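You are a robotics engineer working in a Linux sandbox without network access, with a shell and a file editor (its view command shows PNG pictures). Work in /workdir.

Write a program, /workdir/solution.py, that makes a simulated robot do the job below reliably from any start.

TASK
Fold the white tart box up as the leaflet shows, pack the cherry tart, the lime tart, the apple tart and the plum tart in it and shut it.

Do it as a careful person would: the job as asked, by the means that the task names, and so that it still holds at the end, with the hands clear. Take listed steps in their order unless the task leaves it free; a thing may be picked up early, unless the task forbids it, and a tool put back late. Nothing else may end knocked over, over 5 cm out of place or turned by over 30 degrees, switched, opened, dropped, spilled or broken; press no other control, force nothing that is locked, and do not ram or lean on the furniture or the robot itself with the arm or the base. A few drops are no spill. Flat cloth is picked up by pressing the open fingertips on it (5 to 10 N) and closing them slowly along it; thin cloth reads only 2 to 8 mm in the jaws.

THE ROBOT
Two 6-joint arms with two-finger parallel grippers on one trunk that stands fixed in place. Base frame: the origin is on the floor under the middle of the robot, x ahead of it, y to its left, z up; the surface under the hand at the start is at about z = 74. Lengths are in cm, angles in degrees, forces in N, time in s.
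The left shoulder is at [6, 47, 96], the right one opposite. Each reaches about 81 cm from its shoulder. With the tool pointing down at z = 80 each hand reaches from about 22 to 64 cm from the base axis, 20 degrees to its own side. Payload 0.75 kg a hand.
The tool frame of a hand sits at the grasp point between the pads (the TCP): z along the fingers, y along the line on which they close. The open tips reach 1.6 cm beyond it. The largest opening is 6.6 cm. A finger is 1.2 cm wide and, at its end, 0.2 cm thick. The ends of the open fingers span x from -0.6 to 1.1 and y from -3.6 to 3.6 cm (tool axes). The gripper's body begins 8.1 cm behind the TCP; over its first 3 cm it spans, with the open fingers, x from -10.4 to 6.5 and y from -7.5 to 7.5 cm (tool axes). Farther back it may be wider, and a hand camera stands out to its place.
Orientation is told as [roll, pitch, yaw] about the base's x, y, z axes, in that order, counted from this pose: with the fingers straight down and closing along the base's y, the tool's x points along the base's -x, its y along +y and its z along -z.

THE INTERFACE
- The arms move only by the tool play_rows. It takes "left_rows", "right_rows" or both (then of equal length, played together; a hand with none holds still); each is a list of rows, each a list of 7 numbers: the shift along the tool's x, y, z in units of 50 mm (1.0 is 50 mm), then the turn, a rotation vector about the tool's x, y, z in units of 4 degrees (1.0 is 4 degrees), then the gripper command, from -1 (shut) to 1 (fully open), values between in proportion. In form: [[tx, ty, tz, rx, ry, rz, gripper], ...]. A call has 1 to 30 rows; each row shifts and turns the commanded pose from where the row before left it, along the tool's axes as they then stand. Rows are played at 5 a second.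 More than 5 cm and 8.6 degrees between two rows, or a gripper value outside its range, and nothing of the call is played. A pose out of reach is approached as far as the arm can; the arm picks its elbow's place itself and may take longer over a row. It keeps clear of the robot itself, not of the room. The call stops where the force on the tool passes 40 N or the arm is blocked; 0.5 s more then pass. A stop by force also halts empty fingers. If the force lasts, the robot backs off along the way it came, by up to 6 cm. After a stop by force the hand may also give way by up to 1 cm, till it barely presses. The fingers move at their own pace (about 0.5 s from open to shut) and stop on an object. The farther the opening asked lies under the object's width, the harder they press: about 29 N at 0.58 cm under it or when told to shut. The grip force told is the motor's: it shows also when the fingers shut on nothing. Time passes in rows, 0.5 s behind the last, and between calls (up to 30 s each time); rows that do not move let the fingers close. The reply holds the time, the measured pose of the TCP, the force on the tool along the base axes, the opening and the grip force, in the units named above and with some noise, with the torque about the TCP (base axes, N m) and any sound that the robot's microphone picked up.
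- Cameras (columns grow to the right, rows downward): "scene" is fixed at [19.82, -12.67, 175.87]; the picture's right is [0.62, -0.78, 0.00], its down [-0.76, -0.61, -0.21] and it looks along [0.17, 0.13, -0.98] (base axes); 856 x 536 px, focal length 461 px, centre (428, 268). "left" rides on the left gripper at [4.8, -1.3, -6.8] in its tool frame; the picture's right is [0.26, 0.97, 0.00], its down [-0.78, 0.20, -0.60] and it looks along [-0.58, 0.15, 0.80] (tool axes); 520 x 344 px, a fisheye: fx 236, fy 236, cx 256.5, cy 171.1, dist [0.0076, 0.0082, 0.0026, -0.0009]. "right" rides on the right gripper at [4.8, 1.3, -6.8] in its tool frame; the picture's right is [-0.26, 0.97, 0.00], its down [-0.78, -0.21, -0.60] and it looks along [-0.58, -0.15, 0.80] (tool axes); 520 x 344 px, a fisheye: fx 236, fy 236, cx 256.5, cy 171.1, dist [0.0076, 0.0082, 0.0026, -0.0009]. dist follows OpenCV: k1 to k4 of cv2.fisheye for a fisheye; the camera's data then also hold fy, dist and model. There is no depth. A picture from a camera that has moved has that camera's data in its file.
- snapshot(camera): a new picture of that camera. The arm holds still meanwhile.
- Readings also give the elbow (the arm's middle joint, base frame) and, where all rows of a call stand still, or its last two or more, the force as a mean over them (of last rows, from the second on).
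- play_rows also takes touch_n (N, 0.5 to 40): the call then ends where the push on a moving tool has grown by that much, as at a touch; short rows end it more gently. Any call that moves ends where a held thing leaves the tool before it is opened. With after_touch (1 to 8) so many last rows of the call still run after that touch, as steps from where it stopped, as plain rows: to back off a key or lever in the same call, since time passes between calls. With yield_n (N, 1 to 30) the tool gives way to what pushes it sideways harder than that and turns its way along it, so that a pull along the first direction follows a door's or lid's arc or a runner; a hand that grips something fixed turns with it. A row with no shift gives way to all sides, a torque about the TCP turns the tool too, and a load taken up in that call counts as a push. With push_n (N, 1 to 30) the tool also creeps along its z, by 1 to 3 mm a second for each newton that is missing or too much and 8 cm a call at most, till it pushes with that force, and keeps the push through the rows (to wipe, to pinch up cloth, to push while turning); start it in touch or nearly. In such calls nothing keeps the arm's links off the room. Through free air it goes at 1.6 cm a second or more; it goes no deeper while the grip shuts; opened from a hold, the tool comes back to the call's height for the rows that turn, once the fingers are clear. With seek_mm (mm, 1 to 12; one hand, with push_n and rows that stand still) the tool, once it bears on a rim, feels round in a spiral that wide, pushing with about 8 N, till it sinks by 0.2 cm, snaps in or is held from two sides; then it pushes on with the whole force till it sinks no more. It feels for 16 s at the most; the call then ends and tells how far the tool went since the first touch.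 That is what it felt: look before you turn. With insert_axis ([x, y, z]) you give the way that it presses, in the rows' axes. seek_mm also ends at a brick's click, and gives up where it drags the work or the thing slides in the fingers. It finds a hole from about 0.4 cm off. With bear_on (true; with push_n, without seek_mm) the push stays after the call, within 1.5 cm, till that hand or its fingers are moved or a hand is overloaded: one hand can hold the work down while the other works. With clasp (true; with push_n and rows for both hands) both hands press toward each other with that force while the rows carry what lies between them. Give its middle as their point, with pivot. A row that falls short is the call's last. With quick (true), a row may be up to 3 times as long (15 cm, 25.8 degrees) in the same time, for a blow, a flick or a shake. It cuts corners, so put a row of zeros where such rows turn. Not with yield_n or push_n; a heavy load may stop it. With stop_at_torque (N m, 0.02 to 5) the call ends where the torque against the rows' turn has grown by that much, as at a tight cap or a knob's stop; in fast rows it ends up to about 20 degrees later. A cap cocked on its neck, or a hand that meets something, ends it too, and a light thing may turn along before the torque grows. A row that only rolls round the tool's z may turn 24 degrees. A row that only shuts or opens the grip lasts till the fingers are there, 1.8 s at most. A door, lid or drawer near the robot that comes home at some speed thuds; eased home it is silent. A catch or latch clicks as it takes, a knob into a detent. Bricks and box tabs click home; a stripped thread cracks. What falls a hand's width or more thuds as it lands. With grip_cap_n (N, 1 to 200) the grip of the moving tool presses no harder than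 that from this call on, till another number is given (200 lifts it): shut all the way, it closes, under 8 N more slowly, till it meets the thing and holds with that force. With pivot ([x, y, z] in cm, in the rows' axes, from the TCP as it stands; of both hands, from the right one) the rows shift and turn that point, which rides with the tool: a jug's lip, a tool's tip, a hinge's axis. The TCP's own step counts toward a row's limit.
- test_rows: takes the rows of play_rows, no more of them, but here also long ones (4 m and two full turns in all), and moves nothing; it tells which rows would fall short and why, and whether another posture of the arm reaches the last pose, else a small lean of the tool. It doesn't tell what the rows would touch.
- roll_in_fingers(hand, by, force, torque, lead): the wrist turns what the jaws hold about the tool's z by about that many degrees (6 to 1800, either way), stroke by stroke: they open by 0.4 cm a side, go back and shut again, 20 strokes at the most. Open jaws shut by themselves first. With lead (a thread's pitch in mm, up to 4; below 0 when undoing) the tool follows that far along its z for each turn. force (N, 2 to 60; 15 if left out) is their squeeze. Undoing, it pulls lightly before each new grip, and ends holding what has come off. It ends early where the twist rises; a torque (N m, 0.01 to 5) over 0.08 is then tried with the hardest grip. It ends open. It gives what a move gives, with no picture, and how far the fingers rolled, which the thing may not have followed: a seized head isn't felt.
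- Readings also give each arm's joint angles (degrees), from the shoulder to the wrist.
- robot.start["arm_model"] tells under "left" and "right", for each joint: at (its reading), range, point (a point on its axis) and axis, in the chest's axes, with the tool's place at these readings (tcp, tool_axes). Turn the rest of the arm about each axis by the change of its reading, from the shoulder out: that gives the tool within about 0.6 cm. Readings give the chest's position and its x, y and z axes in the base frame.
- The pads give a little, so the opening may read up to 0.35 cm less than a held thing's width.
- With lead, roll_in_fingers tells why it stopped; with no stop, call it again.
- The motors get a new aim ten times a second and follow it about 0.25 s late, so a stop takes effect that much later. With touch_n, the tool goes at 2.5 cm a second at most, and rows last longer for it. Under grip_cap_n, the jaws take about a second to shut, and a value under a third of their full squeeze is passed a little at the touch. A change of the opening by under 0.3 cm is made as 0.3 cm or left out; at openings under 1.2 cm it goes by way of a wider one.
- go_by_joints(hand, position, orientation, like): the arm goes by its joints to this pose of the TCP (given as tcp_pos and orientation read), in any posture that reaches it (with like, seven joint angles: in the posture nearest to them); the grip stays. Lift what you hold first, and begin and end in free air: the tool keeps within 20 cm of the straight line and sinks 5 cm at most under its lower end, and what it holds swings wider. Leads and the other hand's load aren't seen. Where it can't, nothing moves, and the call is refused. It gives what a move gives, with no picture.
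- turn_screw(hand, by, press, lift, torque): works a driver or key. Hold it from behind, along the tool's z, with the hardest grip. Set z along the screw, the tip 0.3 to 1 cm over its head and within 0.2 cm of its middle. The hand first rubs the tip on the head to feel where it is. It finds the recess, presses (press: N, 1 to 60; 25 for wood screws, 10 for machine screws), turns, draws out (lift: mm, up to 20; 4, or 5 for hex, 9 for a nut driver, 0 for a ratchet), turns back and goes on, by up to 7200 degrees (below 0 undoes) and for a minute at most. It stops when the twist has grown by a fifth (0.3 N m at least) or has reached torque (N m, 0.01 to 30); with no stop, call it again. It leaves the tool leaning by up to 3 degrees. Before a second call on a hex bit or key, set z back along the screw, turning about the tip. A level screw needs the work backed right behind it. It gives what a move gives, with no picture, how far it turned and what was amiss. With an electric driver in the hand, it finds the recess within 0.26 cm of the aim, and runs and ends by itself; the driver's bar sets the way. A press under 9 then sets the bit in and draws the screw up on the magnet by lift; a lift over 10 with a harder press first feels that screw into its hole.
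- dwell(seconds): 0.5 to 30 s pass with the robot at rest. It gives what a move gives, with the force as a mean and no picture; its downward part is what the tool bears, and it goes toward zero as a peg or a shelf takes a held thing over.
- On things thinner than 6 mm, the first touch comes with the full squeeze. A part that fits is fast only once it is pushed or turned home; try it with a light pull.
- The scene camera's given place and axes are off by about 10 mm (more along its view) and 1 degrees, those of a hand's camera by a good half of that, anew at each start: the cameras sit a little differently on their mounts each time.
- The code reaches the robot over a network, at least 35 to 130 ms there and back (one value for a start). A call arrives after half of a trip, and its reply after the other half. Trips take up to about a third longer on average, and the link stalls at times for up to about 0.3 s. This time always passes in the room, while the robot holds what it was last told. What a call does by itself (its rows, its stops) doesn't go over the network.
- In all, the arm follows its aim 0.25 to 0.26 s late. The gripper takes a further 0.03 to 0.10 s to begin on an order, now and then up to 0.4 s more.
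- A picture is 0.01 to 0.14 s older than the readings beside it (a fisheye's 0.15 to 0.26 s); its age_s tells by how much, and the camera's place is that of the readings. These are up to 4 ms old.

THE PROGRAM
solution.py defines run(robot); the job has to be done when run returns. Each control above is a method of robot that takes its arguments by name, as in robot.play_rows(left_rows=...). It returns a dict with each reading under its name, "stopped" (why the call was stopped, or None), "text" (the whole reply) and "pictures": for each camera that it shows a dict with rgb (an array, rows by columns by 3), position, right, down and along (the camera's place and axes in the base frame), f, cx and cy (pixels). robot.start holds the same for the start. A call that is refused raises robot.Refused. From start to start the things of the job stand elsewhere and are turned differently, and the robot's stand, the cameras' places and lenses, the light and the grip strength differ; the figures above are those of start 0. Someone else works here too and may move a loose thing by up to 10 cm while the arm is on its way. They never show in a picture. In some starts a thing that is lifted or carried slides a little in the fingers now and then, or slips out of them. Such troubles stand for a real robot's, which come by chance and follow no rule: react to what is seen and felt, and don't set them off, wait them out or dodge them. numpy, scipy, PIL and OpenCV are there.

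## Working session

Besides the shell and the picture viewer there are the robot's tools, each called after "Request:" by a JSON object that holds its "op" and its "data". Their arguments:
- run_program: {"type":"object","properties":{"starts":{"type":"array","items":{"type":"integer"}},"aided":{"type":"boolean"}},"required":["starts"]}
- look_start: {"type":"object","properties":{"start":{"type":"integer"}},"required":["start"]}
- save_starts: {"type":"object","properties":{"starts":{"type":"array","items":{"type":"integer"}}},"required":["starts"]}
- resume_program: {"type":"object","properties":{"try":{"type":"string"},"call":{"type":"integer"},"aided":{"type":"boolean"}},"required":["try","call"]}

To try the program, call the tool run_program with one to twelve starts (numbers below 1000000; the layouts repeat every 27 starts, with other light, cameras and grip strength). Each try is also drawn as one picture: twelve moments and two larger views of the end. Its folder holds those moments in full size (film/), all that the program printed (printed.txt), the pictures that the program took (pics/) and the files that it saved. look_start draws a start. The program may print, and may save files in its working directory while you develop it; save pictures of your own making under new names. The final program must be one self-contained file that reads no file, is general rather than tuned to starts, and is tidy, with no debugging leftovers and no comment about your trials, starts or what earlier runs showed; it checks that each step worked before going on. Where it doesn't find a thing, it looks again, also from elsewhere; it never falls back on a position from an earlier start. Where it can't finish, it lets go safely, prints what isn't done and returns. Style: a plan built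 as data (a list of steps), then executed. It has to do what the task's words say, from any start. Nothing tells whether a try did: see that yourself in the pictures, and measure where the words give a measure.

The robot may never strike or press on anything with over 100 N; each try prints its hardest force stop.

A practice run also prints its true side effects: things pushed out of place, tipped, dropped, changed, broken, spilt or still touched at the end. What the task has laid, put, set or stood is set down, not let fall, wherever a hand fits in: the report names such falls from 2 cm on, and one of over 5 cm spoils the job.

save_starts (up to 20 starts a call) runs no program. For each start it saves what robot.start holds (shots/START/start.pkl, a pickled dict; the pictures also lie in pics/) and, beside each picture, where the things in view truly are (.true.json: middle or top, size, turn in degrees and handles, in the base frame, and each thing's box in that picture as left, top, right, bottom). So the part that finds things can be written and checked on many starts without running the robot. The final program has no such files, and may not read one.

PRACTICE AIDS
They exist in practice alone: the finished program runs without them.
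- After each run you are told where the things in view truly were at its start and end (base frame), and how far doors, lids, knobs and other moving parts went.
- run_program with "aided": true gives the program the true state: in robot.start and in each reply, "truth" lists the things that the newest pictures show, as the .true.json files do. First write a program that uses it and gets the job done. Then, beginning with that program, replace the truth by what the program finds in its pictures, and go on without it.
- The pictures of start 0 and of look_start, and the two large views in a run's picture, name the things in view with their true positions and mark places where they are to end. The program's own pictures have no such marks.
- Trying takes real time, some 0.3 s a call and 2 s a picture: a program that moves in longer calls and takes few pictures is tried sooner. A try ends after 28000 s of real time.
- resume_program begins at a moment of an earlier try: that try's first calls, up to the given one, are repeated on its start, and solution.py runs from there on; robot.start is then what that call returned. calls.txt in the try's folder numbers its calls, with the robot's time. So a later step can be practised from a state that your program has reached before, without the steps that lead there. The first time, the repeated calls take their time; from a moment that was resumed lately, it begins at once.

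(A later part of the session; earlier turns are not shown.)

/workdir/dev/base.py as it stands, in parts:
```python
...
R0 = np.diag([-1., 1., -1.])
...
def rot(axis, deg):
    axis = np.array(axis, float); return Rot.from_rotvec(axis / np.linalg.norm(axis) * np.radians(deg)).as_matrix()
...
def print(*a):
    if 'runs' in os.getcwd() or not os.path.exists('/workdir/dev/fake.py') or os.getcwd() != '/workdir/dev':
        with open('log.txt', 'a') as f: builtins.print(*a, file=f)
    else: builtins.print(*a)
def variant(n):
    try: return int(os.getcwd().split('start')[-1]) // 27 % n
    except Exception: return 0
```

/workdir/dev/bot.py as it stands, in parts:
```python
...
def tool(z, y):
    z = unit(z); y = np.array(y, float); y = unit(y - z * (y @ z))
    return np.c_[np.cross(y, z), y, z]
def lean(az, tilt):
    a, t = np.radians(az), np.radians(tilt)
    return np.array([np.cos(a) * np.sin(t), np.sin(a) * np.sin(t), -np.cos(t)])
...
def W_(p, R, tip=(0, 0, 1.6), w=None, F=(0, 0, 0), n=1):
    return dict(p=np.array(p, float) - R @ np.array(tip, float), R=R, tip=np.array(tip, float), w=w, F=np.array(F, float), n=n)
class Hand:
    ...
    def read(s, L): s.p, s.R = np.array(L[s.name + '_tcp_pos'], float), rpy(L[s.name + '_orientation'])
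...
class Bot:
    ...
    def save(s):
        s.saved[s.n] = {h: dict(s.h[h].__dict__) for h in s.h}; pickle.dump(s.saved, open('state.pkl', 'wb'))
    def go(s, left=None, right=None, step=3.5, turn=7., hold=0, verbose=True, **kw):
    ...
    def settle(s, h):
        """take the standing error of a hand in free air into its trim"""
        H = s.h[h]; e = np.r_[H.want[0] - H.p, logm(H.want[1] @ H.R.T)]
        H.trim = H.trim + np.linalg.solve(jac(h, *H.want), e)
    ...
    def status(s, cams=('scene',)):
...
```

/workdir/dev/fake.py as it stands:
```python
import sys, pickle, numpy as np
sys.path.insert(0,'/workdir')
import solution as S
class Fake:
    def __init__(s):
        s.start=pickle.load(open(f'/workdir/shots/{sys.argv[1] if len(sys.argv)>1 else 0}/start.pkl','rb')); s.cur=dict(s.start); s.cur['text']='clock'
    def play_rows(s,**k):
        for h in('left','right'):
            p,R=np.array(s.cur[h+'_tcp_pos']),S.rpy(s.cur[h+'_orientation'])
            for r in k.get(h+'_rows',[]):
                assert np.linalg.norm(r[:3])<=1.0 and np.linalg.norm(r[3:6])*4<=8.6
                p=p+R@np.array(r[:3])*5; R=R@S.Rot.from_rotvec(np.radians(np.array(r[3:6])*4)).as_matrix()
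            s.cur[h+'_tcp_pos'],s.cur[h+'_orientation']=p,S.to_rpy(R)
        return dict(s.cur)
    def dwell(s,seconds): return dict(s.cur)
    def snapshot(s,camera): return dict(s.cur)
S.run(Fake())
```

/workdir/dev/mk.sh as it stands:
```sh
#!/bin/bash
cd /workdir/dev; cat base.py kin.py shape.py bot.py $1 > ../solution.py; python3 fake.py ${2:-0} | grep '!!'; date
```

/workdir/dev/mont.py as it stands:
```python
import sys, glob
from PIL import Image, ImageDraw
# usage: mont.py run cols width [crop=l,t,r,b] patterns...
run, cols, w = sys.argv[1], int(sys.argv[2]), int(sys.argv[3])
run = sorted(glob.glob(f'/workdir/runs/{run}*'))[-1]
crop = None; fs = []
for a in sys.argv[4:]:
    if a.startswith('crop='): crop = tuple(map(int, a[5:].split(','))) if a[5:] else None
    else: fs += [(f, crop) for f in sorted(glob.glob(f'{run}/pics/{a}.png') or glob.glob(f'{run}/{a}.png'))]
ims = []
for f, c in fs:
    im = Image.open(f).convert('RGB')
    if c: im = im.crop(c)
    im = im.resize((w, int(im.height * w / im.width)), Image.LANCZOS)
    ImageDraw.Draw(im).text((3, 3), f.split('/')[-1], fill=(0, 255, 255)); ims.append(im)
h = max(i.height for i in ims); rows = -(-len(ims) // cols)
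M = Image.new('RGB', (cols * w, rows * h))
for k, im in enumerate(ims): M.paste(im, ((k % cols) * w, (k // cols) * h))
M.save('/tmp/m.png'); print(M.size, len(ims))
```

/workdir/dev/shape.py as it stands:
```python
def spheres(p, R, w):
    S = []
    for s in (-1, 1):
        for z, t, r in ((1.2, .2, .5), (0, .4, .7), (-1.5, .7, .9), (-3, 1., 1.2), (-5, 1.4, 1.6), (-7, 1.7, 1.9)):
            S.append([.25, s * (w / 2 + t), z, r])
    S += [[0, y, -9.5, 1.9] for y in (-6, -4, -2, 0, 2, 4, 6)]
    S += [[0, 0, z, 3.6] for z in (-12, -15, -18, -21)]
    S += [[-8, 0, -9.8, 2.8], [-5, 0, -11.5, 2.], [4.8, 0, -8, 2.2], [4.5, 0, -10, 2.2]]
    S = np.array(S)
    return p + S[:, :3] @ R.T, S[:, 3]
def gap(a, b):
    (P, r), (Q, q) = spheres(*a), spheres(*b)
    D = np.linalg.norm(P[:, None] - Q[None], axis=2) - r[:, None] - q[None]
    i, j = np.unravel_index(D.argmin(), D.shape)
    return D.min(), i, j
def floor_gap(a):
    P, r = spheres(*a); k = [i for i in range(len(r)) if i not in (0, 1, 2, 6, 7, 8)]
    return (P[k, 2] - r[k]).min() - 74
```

View /tmp/m.png

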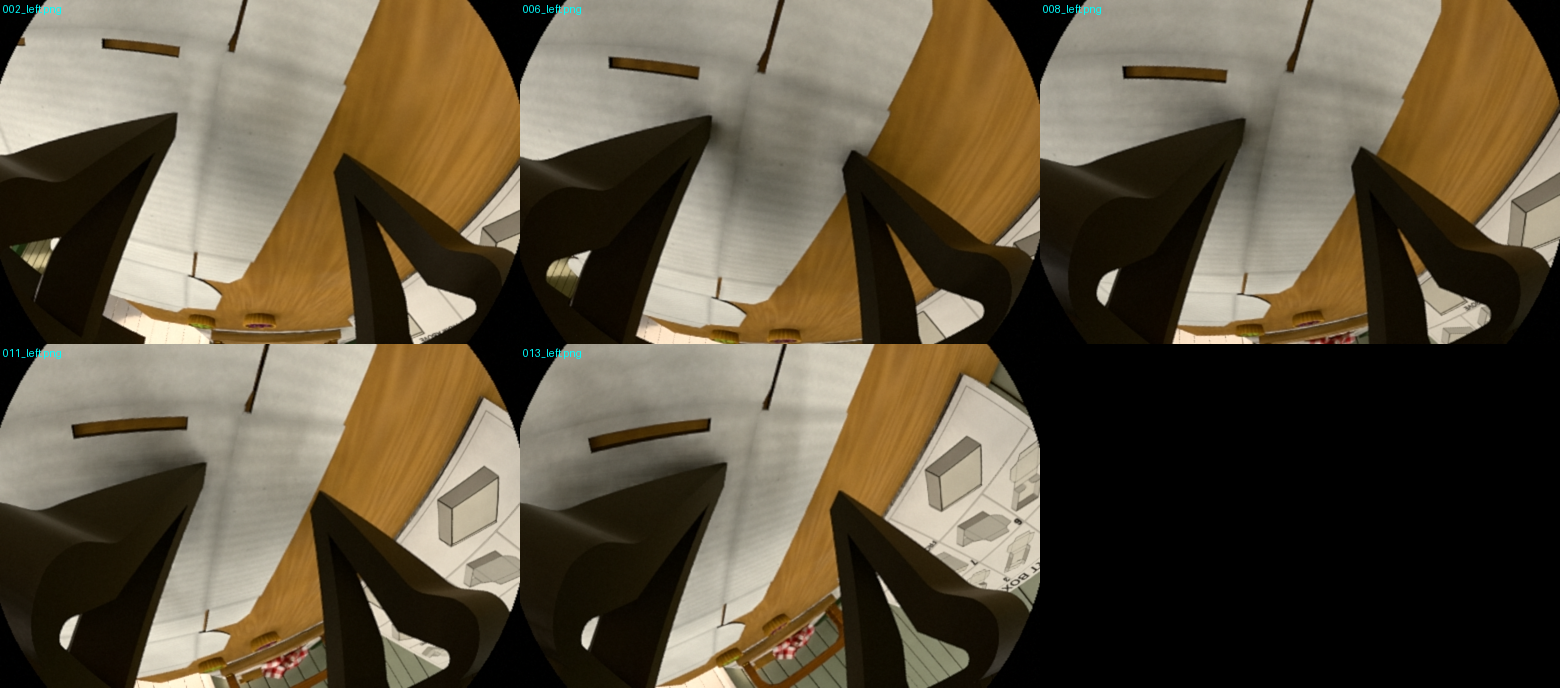

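```bash
cd /workdir/dev; cat > e14.py <<'E'
def run(robot):
    b = Bot(robot)
    c = np.array([38.8, 4.7, 74.]); B = rot([0,0,1], -14); b.frame = (c, B)
    W = lambda u, v, z=0: c + B @ np.array([u, v, z])
    def R(phi): return B @ rot([0, 1, 0], -phi) @ tool(lean(-90, 7), [1, 0, 0])
    def L(u, z, phi, w, wt=0, F=0, n=1): return W_(W(u, 5, z), R(phi), [-.5, -wt / 2, 1.6], w, [0, 0, -F], n)
    b.go(right=[W_([35, -25, 99], R0)], left=[L(10.6, 15, 0, 6.6, n=10), L(10.6, 2.5, -10, 6.6)], hold=1)
    b.settle('left')
    b.go(left=[L(10.6, 1.2, -10, 6.6, n=2), L(10.6, .8, -10, 6.6, n=2), L(10.6, .8, -10, 6.6, F=16, n=2)], hold=2)
    for phi in (-8.5, -7, -5.5, -4, -2.5, -1, 0.5):
        r = b.go(left=[L(10.6, .5 + .06 * max(-phi - 5, 0), phi, 6.6, F=16, n=1)], hold=2)
        if r['left_torque'] @ B[:, 1] > .25: break
    phi -= 1.5
    b.go(left=[L(10.6, .5, phi, 6.6, F=16, n=1)], hold=2); b.status(('left',))
    r = b.go(left=[L(10.6, .5, phi, 4.5, F=16, n=3)], hold=4, grip_cap_n=10); b.status(('left',))
    w = r['left_width']
    for a in (10, 25, 38, 50):
        b.go(left=[L(10.6 - w / 2, .5, phi + a, 4., w, F=16)], turn=4, hold=1); b.status(('left',))
    b.go(left=[L(10.6 - w / 2, .5, phi + a, 6.6, w, F=16, n=3)], hold=1); b.status(('left',))
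    b.go(left=[L(7, 3, a, 6.6, w, F=0, n=3), L(7, 8, a, 6.6, w)], hold=1); b.status(('left',))
E
./mk.sh e14.py 13
```

```text
   !!REACH left [50.46  7.66 90.53] (array([ 39.38,  57.12,  26.96,   6.33,  92.89, -64.13]), np.float64(60.025138491730665))
   !!REACH left [50.53  7.64 87.4 ] (array([ 38.99,  61.36,  24.64,   7.41,  93.26, -64.38]), np.float64(60.17964415441813))
   !!REACH left [50.59  7.63 84.27] (array([ 38.62,  68.08,  17.38,   8.49,  96.09, -64.29]), np.float64(60.50484537110891))
   !!REACH left [50.66  7.61 81.14] None
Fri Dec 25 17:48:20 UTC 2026Traceback (most recent call last):
  File "/workdir/dev/fake.py", line 17, in <module>
    S.run(Fake())
    ~~~~~^^^^^^^^
  File "/workdir/solution.py", line 181, in run
    b.go(right=[W_([35, -25, 99], R0)], left=[L(10.6, 15, 0, 6.6, n=10), L(10.6, 2.5, -10, 6.6)], hold=1)
    ~~~~^^^^^^^^^^^^^^^^^^^^^^^^^^^^^^^^^^^^^^^^^^^^^^^^^^^^^^^^^^^^^^^^^^^^^^^^^^^^^^^^^^^^^^^^^^^^^^^^^
  File "/workdir/solution.py", line 133, in go
    plans = {h: s.h[h].rows(w, step, turn) for h, w in (('left', left), ('right', right)) if w}
                ~~~~~~~~~~~^^^^^^^^^^^^^^^
  File "/workdir/solution.py", line 112, in rows
    if q0 is not None: s.slack = np.clip(s.slack + (q[0] - q0[0]) / .12, -1, 1)
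                                                    ~^^^
TypeError: 'NoneType' object is not subscriptable
```

Request:
{"op": "run_program", "data": {"starts": [13], "aided": true}}

```text
start 13: the program crashed; ended at 0 s after 0 calls; force stops 0; side effects: none; picture: runs/018_start13/film.png
truly, at the start (base frame, cm): white tart box middle [38.8, 4.7, 74.1], turned 166.0 degrees; cherry tart middle [36.0, 32.2, 74.9], turned -83.0 degrees; white tart box inside top [38.8, 4.6, 74.3], turned 166.0 degrees; lime tart middle [40.4, -31.6, 74.9], turned 25.0 degrees; apple tart middle [67.8, 19.0, 74.9], turned 132.0 degrees; plum tart middle [50.7, -27.3, 74.9], turned 105.0 degrees; white tart box right front ear middle [31.1, 17.8, 74.1], turned to -0.0 degrees (shut 90.0, open 0.0); white tart box right side middle [28.4, 7.4, 74.1], turned to -0.0 degrees (shut 90.0, open 0.0); white tart box front wall middle [41.5, 15.1, 74.1], turned to -0.0 degrees (shut 90.0, open 0.0); white tart box wall top middle [42.2, 17.9, 74.1], turned to -0.0 degrees (shut 90.0, open 0.0); white tart box inner wall middle [42.9, 20.7, 74.1], turned to -0.0 degrees (shut 90.0, open 0.0); white tart box right back ear middle [25.8, -3.0, 74.1], turned to 0.0 degrees (shut 90.0, open 0.0); white tart box lid middle [33.6, -15.6, 74.1], turned to 0.0 degrees (shut 90.0, open 0.0); white tart box back wall middle [36.2, -5.7, 74.1], turned to -0.0 degrees (shut 90.0, open 0.0); white tart box left front ear middle [51.8, 12.5, 74.1], turned to -0.0 degrees (shut 90.0, open 0.0); white tart box right lid wing middle [24.2, -13.5, 74.1], turned to 0.0 degrees (shut 90.0, open 0.0)
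truly, at the end (base frame, cm): white tart box middle [38.8, 4.7, 74.1], turned 166.0 degrees; cherry tart middle [36.0, 32.2, 74.9], turned -83.0 degrees; white tart box inside top [38.8, 4.6, 74.3], turned 166.0 degrees; lime tart middle [40.4, -31.6, 74.9], turned 25.0 degrees; apple tart middle [67.8, 19.0, 74.9], turned 132.0 degrees; plum tart middle [50.7, -27.3, 74.9], turned 105.0 degrees; white tart box right front ear middle [31.1, 17.8, 74.1], turned to -0.0 degrees (shut 90.0, open 0.0); white tart box right side middle [28.4, 7.4, 74.1], turned to -0.0 degrees (shut 90.0, open 0.0); white tart box front wall middle [41.5, 15.1, 74.1], turned to -0.0 degrees (shut 90.0, open 0.0); white tart box wall top middle [42.2, 17.9, 74.1], turned to -0.0 degrees (shut 90.0, open 0.0); white tart box inner wall middle [42.9, 20.7, 74.1], turned to -0.0 degrees (shut 90.0, open 0.0); white tart box right back ear middle [25.8, -3.0, 74.1], turned to 0.0 degrees (shut 90.0, open 0.0); white tart box lid middle [33.6, -15.6, 74.1], turned to 0.0 degrees (shut 90.0, open 0.0); white tart box back wall middle [36.2, -5.7, 74.1], turned to -0.0 degrees (shut 90.0, open 0.0); white tart box left front ear middle [51.8, 12.5, 74.1], turned to -0.0 degrees (shut 90.0, open 0.0); white tart box right lid wing middle [24.2, -13.5, 74.1], turned to 0.0 degrees (shut 90.0, open 0.0)
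truly, parts that move: white tart box right front ear turns from 90 (shut) to 0 (open) degrees: -0 at the start, -0 to -0 on the way, -0 at the end; white tart box right side turns from 90 (shut) to 0 (open) degrees: -0 at the start, -0 to -0 on the way, -0 at the end; white tart box front wall turns from 90 (shut) to 0 (open) degrees: -0 at the start, -0 to -0 on the way, -0 at the end; white tart box wall top turns from 90 (shut) to 0 (open) degrees: -0 at the start, -0 to -0 on the way, -0 at the end; white tart box inner wall turns from 90 (shut) to 0 (open) degrees: -0 at the start, -0 to -0 on the way, -0 at the end; white tart box right back ear turns from 90 (shut) to 0 (open) degrees: 0 at the start, 0 to 0 on the way, 0 at the end; white tart box lid turns from 90 (shut) to 0 (open) degrees: 0 at the start, 0 to 0 on the way, 0 at the end; white tart box back wall turns from 90 (shut) to 0 (open) degrees: -0 at the start, -0 to -0 on the way, -0 at the end
Traceback (most recent call last):
  File "solution.py", line 181, in run
    b.go(right=[W_([35, -25, 99], R0)], left=[L(10.6, 15, 0, 6.6, n=10), L(10.6, 2.5, -10, 6.6)], hold=1)
    ~~~~^^^^^^^^^^^^^^^^^^^^^^^^^^^^^^^^^^^^^^^^^^^^^^^^^^^^^^^^^^^^^^^^^^^^^^^^^^^^^^^^^^^^^^^^^^^^^^^^^
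  File "solution.py", line 133, in go
    plans = {h: s.h[h].rows(w, step, turn) for h, w in (('left', left), ('right', right)) if w}
                ~~~~~~~~~~~^^^^^^^^^^^^^^^
  File "solution.py", line 112, in rows
    if q0 is not None: s.slack = np.clip(s.slack + (q[0] - q0[0]) / .12, -1, 1)
                                                    ~^^^
TypeError: 'NoneType' object is not subscriptable
```

```bash
cd /workdir; cat $(ls -d runs/*|tail -1)/log.txt
```

```text
   !!REACH left [50.46  7.66 90.53] (array([ 39.38,  57.12,  26.96,   6.33,  92.89, -64.13]), np.float64(60.025138491730665))
   !!REACH left [50.53  7.64 87.4 ] (array([ 38.99,  61.36,  24.64,   7.41,  93.26, -64.38]), np.float64(60.17964415441813))
   !!REACH left [50.59  7.63 84.27] (array([ 38.62,  68.08,  17.38,   8.49,  96.09, -64.29]), np.float64(60.50484537110891))
   !!REACH left [50.66  7.61 81.14] None
```

```bash
cd /workdir/dev; sed -i 's/lean(-90, 7)/lean(-90, 12)/; s/W(u, 5, z)/W(u, 6.5, z)/; s/(10, 25, 38, 50)/(10, 25, 36, 46)/' e14.py; ./mk.sh e14.py 13
```

```text
   !!REACH left [51.1   9.18 77.94] (array([ 35.02,  72.32,  21.93,  14.77,  90.71, -68.39]), np.float64(60.32961126846912))
   !!REACH left [51.1   9.18 77.29] (array([ 35.02,  72.85,  22.11,  14.77,  90.02, -68.57]), np.float64(60.320444668128154))
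   !!REACH left [51.1   9.18 76.64] (array([ 35.02,  73.44,  22.16,  14.77,  89.4 , -68.73]), np.float64(60.31828159121266))
   !!REACH left [51.1   9.18 76.44] (array([ 35.02,  73.64,  22.14,  14.77,  89.23, -68.78]), np.float64(60.31902520390622))
   !!REACH left [51.1   9.18 76.24] (array([ 35.02,  73.84,  22.11,  14.78,  89.06, -68.82]), np.float64(60.32043193630268))
   !!REACH left [51.1   9.18 76.24] (array([ 35.02,  73.84,  22.11,  14.78,  89.06, -68.82]), np.float64(60.32043193630268))
   !!REACH left [51.1   9.18 76.24] (array([ 35.02,  73.84,  22.11,  14.78,  89.06, -68.82]), np.float64(60.32043193630268))
   !!REACH left [51.07  9.19 76.16] (array([ 35.21,  70.12,  29.66,  14.33,  83.95, -69.88]), np.float64(59.81440085482912))
   !!REACH left [49.29  9.63 77.69] (array([ 43.06,  40.5 ,  96.41, -60.76,   7.44,  -6.89]), np.float64(44.63518489305188))
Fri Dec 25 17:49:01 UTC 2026
```

```bash
cd /workdir/dev; sed -i 's/lean(-90, 12)/lean(-90, 18)/; s/(10, 25, 36, 46)/(10, 20, 30, 38)/' e14.py; ./mk.sh e14.py 13
```

```text
   !!REACH left [49.45  9.74 77.57] (array([  40.1 ,   40.51,   97.13,   39.31,    2.33, -108.72]), np.float64(44.37420223686405))
   !!REACH left [49.45  9.74 77.57] (array([  40.1 ,   40.51,   97.13,   39.31,    2.33, -108.72]), np.float64(44.37420223686405))
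   !!REACH left [49.45  9.74 77.57] (array([  40.1 ,   40.51,   97.13,   39.31,    2.33, -108.72]), np.float64(44.37420223686405))
   !!REACH left [49.45  9.74 77.57] (array([  40.1 ,   40.51,   97.13,   39.31,    2.33, -108.72]), np.float64(44.37420223686405))
   !!REACH left [49.33  9.77 78.42] (array([  40.22,   39.2 ,   97.79,   30.8 ,    2.51, -100.21]), np.float64(44.13786341049931))
   !!REACH left [49.22  9.8  79.26] (array([ 40.34,  37.9 ,  98.4 ,  23.31,   2.77, -92.72]), np.float64(43.91530464452666))
   !!REACH left [49.1   9.83 80.11] (array([ 40.46,  36.62,  98.97,  17.  ,   3.1 , -86.42]), np.float64(43.706702116916404))
   !!REACH left [49.1   9.83 82.61] (array([ 40.46,  33.36,  98.92,   8.24,   6.33, -77.63]), np.float64(43.7251353668786))
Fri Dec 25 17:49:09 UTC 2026
```

Request:
{"op": "run_program", "data": {"starts": [13], "aided": true}}

```text
start 13: the program ran to its end; ended at 26 s after 22 calls; force stops 0; side effects: none; picture: runs/019_start13/film.png
truly, at the start (base frame, cm): white tart box middle [38.8, 4.7, 74.1], turned 166.0 degrees; cherry tart middle [36.0, 32.2, 74.9], turned -83.0 degrees; white tart box inside top [38.8, 4.6, 74.3], turned 166.0 degrees; lime tart middle [40.4, -31.6, 74.9], turned 25.0 degrees; apple tart middle [67.8, 19.0, 74.9], turned 132.0 degrees; plum tart middle [50.7, -27.3, 74.9], turned 105.0 degrees; white tart box right front ear middle [31.1, 17.8, 74.1], turned to -0.0 degrees (shut 90.0, open 0.0); white tart box right side middle [28.4, 7.4, 74.1], turned to -0.0 degrees (shut 90.0, open 0.0); white tart box front wall middle [41.5, 15.1, 74.1], turned to -0.0 degrees (shut 90.0, open 0.0); white tart box wall top middle [42.2, 17.9, 74.1], turned to -0.0 degrees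 (shut 90.0, open 0.0); white tart box inner wall middle [42.9, 20.7, 74.1], turned to -0.0 degrees (shut 90.0, open 0.0); white tart box right back ear middle [25.8, -3.0, 74.1], turned to 0.0 degrees (shut 90.0, open 0.0); white tart box lid middle [33.6, -15.6, 74.1], turned to 0.0 degrees (shut 90.0, open 0.0); white tart box back wall middle [36.2, -5.7, 74.1], turned to -0.0 degrees (shut 90.0, open 0.0); white tart box left front ear middle [51.8, 12.5, 74.1], turned to -0.0 degrees (shut 90.0, open 0.0); white tart box right lid wing middle [24.2, -13.5, 74.1], turned to 0.0 degrees (shut 90.0, open 0.0)
truly, at the end (base frame, cm): white tart box middle [37.4, 4.9, 74.2], turned 166.0 degrees; cherry tart middle [36.0, 32.2, 74.9], turned -83.0 degrees; white tart box inside top [37.4, 4.8, 74.3], turned 166.0 degrees; lime tart middle [40.4, -31.6, 74.9], turned 25.0 degrees; apple tart middle [67.8, 19.0, 74.9], turned 132.0 degrees; plum tart middle [50.7, -27.3, 74.9], turned 105.0 degrees; white tart box left front ear middle [50.3, 12.9, 74.4], turned to -0.0 degrees (shut 90.0, open 0.0); white tart box left side middle [47.8, 2.4, 74.4], turned to 5.8 degrees (shut 90.0, open 0.0); white tart box front wall middle [39.9, 15.4, 74.2], turned to 0.1 degrees (shut 90.0, open 0.0); white tart box wall top middle [40.6, 18.2, 74.2], turned to -0.1 degrees (shut 90.0, open 0.0); white tart box inner wall middle [41.3, 20.9, 74.2], turned to -0.2 degrees (shut 90.0, open 0.0); white tart box left back ear middle [45.3, -8.0, 74.4], turned to 0.2 degrees (shut 90.0, open 0.0); white tart box right front ear middle [29.6, 17.9, 74.2], turned to 0.6 degrees (shut 90.0, open 0.0); white tart box back wall middle [34.9, -5.5, 74.2], turned to -0.0 degrees (shut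 90.0, open 0.0); white tart box right side middle [27.0, 7.5, 74.2], turned to 0.3 degrees (shut 90.0, open 0.0); white tart box lid flap middle [30.1, -24.8, 74.2], turned to 0.0 degrees (shut 90.0, open 0.0)
truly, parts that move: white tart box right front ear turns from 90 (shut) to 0 (open) degrees: -0 at the start, -0 to 0.6 on the way, 0.6 at the end; white tart box right side turns from 90 (shut) to 0 (open) degrees: -0 at the start, -0 to 0.3 on the way, 0.3 at the end; white tart box front wall turns from 90 (shut) to 0 (open) degrees: -0 at the start, -0 to 0.1 on the way, 0.1 at the end; white tart box wall top turns from 90 (shut) to 0 (open) degrees: -0 at the start, -0.1 to -0 on the way, -0.1 at the end; white tart box inner wall turns from 90 (shut) to 0 (open) degrees: -0 at the start, -0.2 to -0 on the way, -0.2 at the end; white tart box right back ear turns from 90 (shut) to 0 (open) degrees: 0 at the start, 0 to 0 on the way, -0 at the end; white tart box lid turns from 90 (shut) to 0 (open) degrees: 0 at the start, 0 to 0 on the way, 0 at the end; white tart box back wall turns from 90 (shut) to 0 (open) degrees: -0 at the start, -0 to -0 on the way, -0 at the end
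```

```bash
cd /workdir; cat $(ls -d runs/*|tail -1)/log.txt | grep -v REACH
```

```text
[1] t=4.8 l want [10.6  6.5  2.5] got [10.51  6.23  2.2 ] drot [ 0.   0.7 -0. ] F [-11.6   3.9   1.7] T [ 0.02 -0.1   0.01] w 6.59 gf 0.1
[1] t=4.8 r want [  3.5  -29.74  25.  ] got [  3.45 -29.78  25.01] drot [ 0.1  0.4 -0.1] F [3.1 4.3 1.2] T [-0.06  0.   -0.05] w 6.59 gf 0.1
[2] t=7.0 l want [10.6  6.5  0.8] got [11.01  6.61  1.07] drot [ 0.2 -2.1 -0.8] F [-4.2 -0.1 20.7] T [ 0.03 -0.78  0.01] w 6.55 gf 0.1
[3] t=8.2 l want [10.6   6.5   0.71] got [10.94  6.61  0.98] drot [ 0.9 -1.8 -1. ] F [ 8.  -5.1 15.7] T [ 0.02 -0.46  0.  ] w 6.59 gf 0.0
[4] t=9.4 l want [10.6   6.5   0.62] got [10.93  6.66  0.84] drot [ 0.9 -2.2 -1.1] F [10.1 -4.9 14.8] T [ 0.15 -0.5  -0.04] w 6.59 gf 0.1
[5] t=10.6 l want [10.6   6.5   0.53] got [10.91  6.67  0.75] drot [ 0.7 -2.3 -0.9] F [12.3 -6.2 13.8] T [ 0.16  0.13 -0.13] w 6.59 gf 0.1
[6] t=11.7 l want [10.6  6.5  0.5] got [10.86  6.73  0.77] drot [ 0.9 -1.5 -0.4] F [12.6 -5.3 14.4] T [0.01 0.5  0.11] w 6.52 gf 0.1
[7] t=12.9 l want [10.6  6.5  0.5] got [10.86  6.75  0.75] drot [ 1.  -1.9 -0.8] F [-8.1  1.9 20.8] T [ 0.08 -0.77  0.04] w 6.59 gf 0.1
   [8] TRUTH ([38.8, 4.7, 74.2], 166.0, 0) {}
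[9] t=16.4 l want [10.6  6.5  0.5] got [11.02  6.8   0.75] drot [ 0.7 -1.7 -0.2] F [ 5.4 -2.4 20.5] T [ 0.18  0.34 -0.11] w 4.82 gf 9.6
   [10] TRUTH ([38.9, 4.7, 74.2], 166.0, 0) {}
[11] t=17.9 l want [8.19 6.5  0.5 ] got [8.47 6.91 0.86] drot [ 0.8 -1.7 -0.5] F [10.  -4.6 14. ] T [-0.01  0.49  0.21] w 4.82 gf 8.8
   [12] TRUTH ([38.7, 5.0, 74.2], 165.0, 0) {'left side': 10.0}
[13] t=19.3 l want [8.19 6.5  0.5 ] got [8.27 7.15 0.76] drot [ 0.8 -1.3 -0.4] F [10.9 -5.  13.1] T [-0.04  0.46  0.16] w 4.79 gf 8.5
   [14] TRUTH ([38.5, 5.2, 74.1], 164.0, 0) {'left side': 19.3}
[15] t=21.3 l want [8.19 6.5  0.5 ] got [7.63 7.38 0.39] drot [ 1.2 -0.4 -0.9] F [ 3.8  0.1 12.8] T [-0.    0.02  0.07] w 3.89 gf 0.1
   [16] TRUTH ([38.3, 5.4, 74.2], 164.0, 0) {'left side': 5.3}
[17] t=22.6 l want [8.19 6.5  0.5 ] got [7.62 7.56 0.25] drot [ 1.6 -0.1 -0.7] F [ 7.5 -2.   9.4] T [0.02 0.09 0.01] w 3.85 gf 0.0
   [18] TRUTH ([38.3, 5.4, 74.2], 164.0, 0) {'left side': 5.3}
[19] t=24.3 l want [8.19 6.5  0.5 ] got [8.04 7.52 0.94] drot [ 0.8 -1.  -0.6] F [ 4.9  0.5 14.6] T [0.11 0.13 0.  ] w 6.44 gf 0.0
   [20] TRUTH ([37.8, 5.4, 74.2], 165.0, 0) {'left side': 5.4}
[21] t=26.1 l want [7.  6.5 8. ] got [6.31 7.11 7.83] drot [ 0.6 -0.1 -0.4] F [-0.2  0.  -3.8] T [-0.02 -0.1  -0.04] w 6.59 gf 0.1
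   [22] TRUTH ([37.4, 4.9, 74.2], 166.0, 0) {'left side': 5.8, 'right front ear': 0.6}
```

```bash
cd /workdir/dev; cat > e15.py <<'E'
def run(robot):
    b = Bot(robot); h = 'right'
    c = np.array([38.8, 4.7, 74.]); B = rot([0,0,1], -14); b.frame = (c, B)
    W = lambda u, v, z=0: b.frame[0] + b.frame[1] @ np.array([u, v, z])
    def R(phi): return b.frame[1] @ rot([0, 1, 0], -phi) @ tool(lean(90, 12), [-1, 0, 0])
    def L(u, z, phi, w, wt=0, F=0, n=1, v=-6): return W_(W(u, v, z), R(phi), [-.5, wt / 2, 1.6], w, [0, 0, -F], n)
    def st():
        T = b.status(('right',)); t = T['white tart box']; b.frame = (np.r_[t['centre'][:2], 74.], rot([0, 0, 1], t['yaw'] + 180))
    b.go(left=[W_([35, 30, 99], R0)], right=[L(10.6, 15, 0, 6.6, n=10), L(10.6, 2.5, -9, 6.6)], hold=1)
    b.settle(h)
    b.go(right=[L(10.6, 1.2, -9, 6.6, n=2), L(10.6, .8, -9, 6.6, n=2), L(10.6, .8, -9, 6.6, F=16, n=2)], hold=2)
    for phi in (-7.5, -6, -4.5, -3, -1.5, 0, 1.5, 3):
        r = b.go(right=[L(10.6, .5 + .06 * max(-phi - 4, 0), phi, 6.6, F=16, n=1)], hold=2)
        if r[h + '_torque'] @ B[:, 1] > .25: break
    phi -= 1.5
    b.go(right=[L(10.6, .5, phi, 6.6, F=16, n=1)], hold=2)
    r = b.go(right=[L(10.6, .5, phi, 4., F=16, n=3)], hold=2, grip_cap_n=10); b.status((h,))
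    w = r[h + '_width']
    for a in (15, 30, 45):
        b.go(right=[L(10.6 - w / 2, .5, phi + a, 4., w, F=16)], turn=4, hold=1); b.status((h,))
    b.go(right=[L(10.6 - w / 2 - .8, .5, phi + a, 6.6, 6.6, F=8, n=3)], hold=1); st()
    b.go(right=[L(7, 6, 20, 6.6, 6.6, n=3), L(7, 6, 0, 6.6, 6.6)], hold=1); st()
E
./mk.sh e15.py 13
```

```text
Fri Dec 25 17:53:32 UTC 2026Traceback (most recent call last):
  File "/workdir/dev/fake.py", line 17, in <module>
    S.run(Fake())
    ~~~~~^^^^^^^^
  File "/workdir/solution.py", line 195, in run
    b.go(right=[L(10.6 - w / 2 - .8, .5, phi + a, 6.6, 6.6, F=8, n=3)], hold=1); st()
                                                                                 ~~^^
  File "/workdir/solution.py", line 182, in st
    T = b.status(('right',)); t = T['white tart box']; b.frame = (np.r_[t['centre'][:2], 74.], rot([0, 0, 1], t['yaw'] + 180))
                                  ~^^^^^^^^^^^^^^^^^^
KeyError: 'white tart box'
```

```bash
cd /workdir/dev; python3 - <<'E'
s=open('fake.py').read()
s=s.replace("def snapshot(s,camera): return dict(s.cur)","""def snapshot(s,camera):
        import json
        return dict(s.cur, truth=json.load(open(f'/workdir/shots/{sys.argv[1]}/pics/000_scene.true.json'))['things'])""")
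open('fake.py','w').write(s)
E
./mk.sh e15.py 13
```

```text
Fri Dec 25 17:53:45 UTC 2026
```

Request:
{"op": "run_program", "data": {"starts": [13], "aided": true}}

```text
start 13: the program ran to its end; ended at 28 s after 19 calls; force stops 0; side effects: none; picture: runs/020_start13/film.png
truly, at the start (base frame, cm): white tart box middle [38.8, 4.7, 74.1], turned 166.0 degrees; cherry tart middle [36.0, 32.2, 74.9], turned -83.0 degrees; white tart box inside top [38.8, 4.6, 74.3], turned 166.0 degrees; lime tart middle [40.4, -31.6, 74.9], turned 25.0 degrees; apple tart middle [67.8, 19.0, 74.9], turned 132.0 degrees; plum tart middle [50.7, -27.3, 74.9], turned 105.0 degrees; white tart box right front ear middle [31.1, 17.8, 74.1], turned to -0.0 degrees (shut 90.0, open 0.0); white tart box right side middle [28.4, 7.4, 74.1], turned to -0.0 degrees (shut 90.0, open 0.0); white tart box front wall middle [41.5, 15.1, 74.1], turned to -0.0 degrees (shut 90.0, open 0.0); white tart box wall top middle [42.2, 17.9, 74.1], turned to -0.0 degrees (shut 90.0, open 0.0); white tart box inner wall middle [42.9, 20.7, 74.1], turned to -0.0 degrees (shut 90.0, open 0.0); white tart box right back ear middle [25.8, -3.0, 74.1], turned to 0.0 degrees (shut 90.0, open 0.0); white tart box lid middle [33.6, -15.6, 74.1], turned to 0.0 degrees (shut 90.0, open 0.0); white tart box back wall middle [36.2, -5.7, 74.1], turned to -0.0 degrees (shut 90.0, open 0.0); white tart box left front ear middle [51.8, 12.5, 74.1], turned to -0.0 degrees (shut 90.0, open 0.0); white tart box right lid wing middle [24.2, -13.5, 74.1], turned to 0.0 degrees (shut 90.0, open 0.0)
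truly, at the end (base frame, cm): white tart box middle [37.9, 4.3, 74.1], turned 164.0 degrees; cherry tart middle [36.0, 32.2, 74.9], turned -83.0 degrees; white tart box inside top [37.8, 4.1, 74.3], turned 164.0 degrees; lime tart middle [40.4, -31.6, 74.9], turned 25.0 degrees; apple tart middle [67.8, 19.0, 74.9], turned 132.0 degrees; plum tart middle [50.7, -27.3, 74.9], turned 105.0 degrees; white tart box left back ear middle [45.3, -8.9, 74.2], turned to 0.2 degrees (shut 90.0, open 0.0); white tart box left side middle [48.2, 1.4, 74.2], turned to 0.1 degrees (shut 90.0, open 0.0); white tart box back wall middle [35.0, -6.0, 74.2], turned to 0.0 degrees (shut 90.0, open 0.0); white tart box left lid wing middle [41.4, -18.8, 74.2], turned to 0.0 degrees (shut 90.0, open 0.0); white tart box left front ear middle [51.1, 11.8, 74.2], turned to 0.0 degrees (shut 90.0, open 0.0); white tart box lid middle [32.2, -15.8, 74.2], turned to -0.0 degrees (shut 90.0, open 0.0); white tart box front wall middle [40.8, 14.6, 74.2], turned to 0.0 degrees (shut 90.0, open 0.0); white tart box right back ear middle [24.7, -3.1, 74.2], turned to 0.0 degrees (shut 90.0, open 0.0); white tart box right side middle [27.6, 7.2, 74.2], turned to 0.0 degrees (shut 90.0, open 0.0); white tart box wall top middle [41.6, 17.4, 74.2], turned to -0.0 degrees (shut 90.0, open 0.0)
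truly, parts that move: white tart box right front ear turns from 90 (shut) to 0 (open) degrees: -0 at the start, -0 to -0 on the way, -0 at the end; white tart box right side turns from 90 (shut) to 0 (open) degrees: -0 at the start, -0 to -0 on the way, 0 at the end; white tart box front wall turns from 90 (shut) to 0 (open) degrees: -0 at the start, -0 to -0 on the way, 0 at the end; white tart box wall top turns from 90 (shut) to 0 (open) degrees: -0 at the start, -0 to -0 on the way, -0 at the end; white tart box inner wall turns from 90 (shut) to 0 (open) degrees: -0 at the start, -0 to -0 on the way, -0 at the end; white tart box right back ear turns from 90 (shut) to 0 (open) degrees: 0 at the start, 0 to 0 on the way, 0 at the end; white tart box lid turns from 90 (shut) to 0 (open) degrees: 0 at the start, -0.1 to 0 on the way, -0 at the end; white tart box back wall turns from 90 (shut) to 0 (open) degrees: -0 at the start, -0 to 0.2 on the way, 0 at the end
```

```bash
cd /workdir; cat $(ls -d runs/*|tail -1)/log.txt | grep -v REACH
```

```text
[1] t=3.8 l want [-9.81 23.63 25.  ] got [-9.83 23.56 25.04] drot [-0.3  0.1  0.1] F [ 5.9 -2.2  1.2] T [0.04 0.04 0.1 ] w 6.59 gf 0.1
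[1] t=3.8 r want [10.6 -6.   2.5] got [10.46 -5.91  2.26] drot [-0.1  0.2  0.1] F [-6.6 -8.8  2. ] T [-0.01 -0.05 -0.05] w 6.59 gf 0.1
[2] t=6.2 r want [10.6 -6.   0.8] got [10.69 -6.01  0.67] drot [-0.7 -0.3  0.6] F [-0.3  4.  21. ] T [-0.14 -0.55 -0.09] w 6.52 gf 0.1
[3] t=7.4 r want [10.6  -6.    0.71] got [10.62 -6.04  0.57] drot [-0.8 -0.7  1.1] F [ 5.2  7.6 12.7] T [-0.01 -0.43  0.13] w 6.59 gf 0.1
[4] t=8.6 r want [10.6  -6.    0.62] got [10.58 -6.04  0.5 ] drot [-0.7 -0.5  1.2] F [ 4.8  8.8 14. ] T [ 0.   -0.42  0.19] w 6.59 gf 0.1
[5] t=9.8 r want [10.6  -6.    0.53] got [10.59 -6.03  0.4 ] drot [-0.6 -0.5  1.1] F [ 4.3  8.7 13.4] T [-0.03 -0.44  0.14] w 6.59 gf 0.0
[6] t=11.0 r want [10.6 -6.   0.5] got [10.57 -6.05  0.36] drot [-0.4  0.   0.7] F [ 4.7  9.9 13.2] T [-0.04  0.28  0.15] w 6.59 gf 0.1
[7] t=12.1 r want [10.6 -6.   0.5] got [10.61 -6.07  0.38] drot [-1.1 -0.4  0.8] F [-4.4 -5.4 19.4] T [-0.06 -0.7  -0.06] w 6.55 gf 0.0
[8] t=18.5 r want [10.6 -6.   0.5] got [11.33 -6.18  0.34] drot [-0.3 -0.6 -0.1] F [ 0.3  0.2 16.3] T [ 0.1  -0.13 -0.03] w 4.57 gf 8.2
   [9] TRUTH ([39.2, 4.6, 74.1], 166.0, 0) {}
[10] t=20.7 r want [ 8.32 -6.    0.5 ] got [ 8.89 -6.38  0.54] drot [-0.2  0.1 -0.9] F [ 3.7  2.9 13.6] T [ 0.11  0.41 -0.16] w 4.54 gf 9.2
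   [11] TRUTH ([39.1, 4.4, 74.1], 166.0, 0) {'left side': 13.5}
[12] t=22.4 r want [ 8.32 -6.    0.5 ] got [ 8.74 -6.45  0.41] drot [ 0.2  0.5 -0.4] F [ 5.   8.5 11.7] T [-0.05  0.12 -0.04] w 3.92 gf 0.1
   [13] TRUTH ([39.1, 4.4, 74.1], 166.0, 0) {}
[14] t=24.0 r want [ 8.32 -6.    0.5 ] got [ 8.86 -6.32  0.48] drot [ 0.4  0.8 -1. ] F [ 3.5  3.2 18.4] T [-0.04  0.15 -0.01] w 3.85 gf 0.0
   [15] TRUTH ([39.1, 4.4, 74.1], 166.0, 0) {}
[16] t=25.5 r want [ 7.52 -6.    0.5 ] got [ 8.35 -6.62  0.67] drot [ 0.1  0.4 -1. ] F [4.4 4.4 5.7] T [ 0.09  0.   -0.04] w 6.44 gf 0.1
   [17] TRUTH ([38.4, 4.3, 74.1], 165.0, 0) {}
[18] t=27.6 r want [ 7. -6.  6.] got [ 7.1  -6.24  6.08] drot [ 0.   0.1 -0.2] F [-4.8 -7.8  0. ] T [ 0.03 -0.07 -0.04] w 6.55 gf 0.1
   [19] TRUTH ([37.9, 4.3, 74.1], 164.0, 0) {}
```

```bash
cd /workdir; ls runs/019_start13/pics runs/020_start13/pics | grep png | tr '\n' ' '; python3 dev/mont.py 019 4 400 crop=130,40,430,260 '01*_left' | tail -1; cp /tmp/m.png /tmp/m1.png;  python3 dev/mont.py 020 4 400 crop=90,40,390,260 '0[0-1][1-9]_right' '010_right'| tail -1; python3 -c "
from PIL import Image
a,b=Image.open('/tmp/m1.png'),Image.open('/tmp/m.png')
M=Image.new('RGB',(1600,586));M.paste(a.crop((0,0,1600,293)),(0,0));M.paste(b.crop((0,0,1600,293)),(0,293));M.save('/tmp/m.png')"
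```

```text
000_left.png 000_right.png 000_scene.png 010_left.png 012_left.png 014_left.png 017_left.png 019_left.png 021_left.png 024_left.png 026_left.png 000_left.png 000_right.png 000_scene.png 012_right.png 014_right.png 016_right.png 019_right.png 021_right.png 023_right.png (1600, 586) 5
(1600, 293) 4
```

View /tmp/m.png

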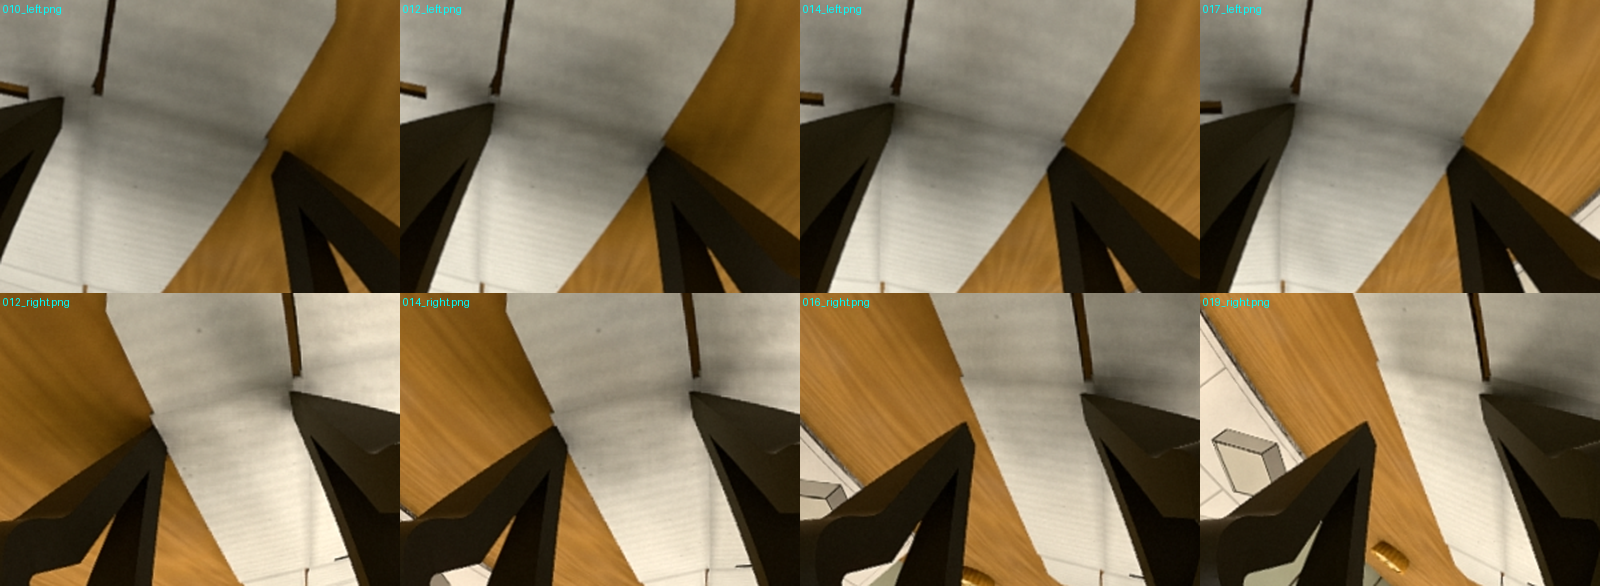

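```bash
cd /workdir/dev; cat > e16.py <<'E'
def run(robot):
    b = Bot(robot); h = 'right'
    P, N = [(7, 22), (12, 27), (18, 20)][variant(3)]; print('variant', P, N)
    c = np.array([38.8, 4.7, 74.]); B = rot([0,0,1], -14); b.frame = (c, B)
    W = lambda u, v, z=0: b.frame[0] + b.frame[1] @ np.array([u, v, z])
    def R(phi): return b.frame[1] @ rot([0, 1, 0], -phi) @ tool(lean(90, 12), [-1, 0, 0])
    def L(u, z, phi, w, wt=0, F=0, n=1, v=-5): return W_(W(u, v, z), R(phi), [-.5, wt / 2, 1.6], w, [0, 0, -F], n)
    def st():
        T = b.status(('right',)); t = T['white tart box']; b.frame = (np.r_[t['centre'][:2], 74.], rot([0, 0, 1], t['yaw'] + 180))
    b.go(left=[W_([35, 30, 99], R0)], right=[L(10.6, 15, 0, 6.6, n=10), L(10.6, 2.5, -9, 6.6)], hold=1)
    b.settle(h)
    b.go(right=[L(10.6, 1.2, -9, 6.6, n=2), L(10.6, .7, -9, 6.6, F=2, n=2), L(9.6, .7, -9, 6.6, F=2, n=3), L(9.6, .7, -9, 6.6, F=16, n=2)], hold=2)
    for phi in (-7.5, -6, -4.5, -3, -1.5, 0, 1.5, 3):
        r = b.go(right=[L(9.6, .4 + .06 * max(-phi - 4, 0), phi, 6.6, F=16, n=1)], hold=2)
        if r[h + '_torque'] @ B[:, 1] > .1: break
    phi -= .7
    b.go(right=[L(9.6, .4, phi, 6.6, F=N, n=1)], hold=1)
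    r = b.go(right=[L(9.6, .4, phi, 4., F=N, n=3)], hold=2, grip_cap_n=P); b.status((h,))
    w = r[h + '_width']
    b.go(right=[L(9.6 - w / 2, .4, phi + 42, 4., w, F=N)], turn=7, hold=0); b.status((h,))
    b.go(right=[L(9.6 - w / 2 - .8, .4, phi + 42, 6.6, 6.6, F=8, n=3)], hold=1); st()
    b.go(right=[L(7, 6, 20, 6.6, 6.6, n=3), L(7, 6, 0, 6.6, 6.6)], hold=1); st()
E
./mk.sh e16.py 13
```

```text
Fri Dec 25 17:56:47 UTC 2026
```

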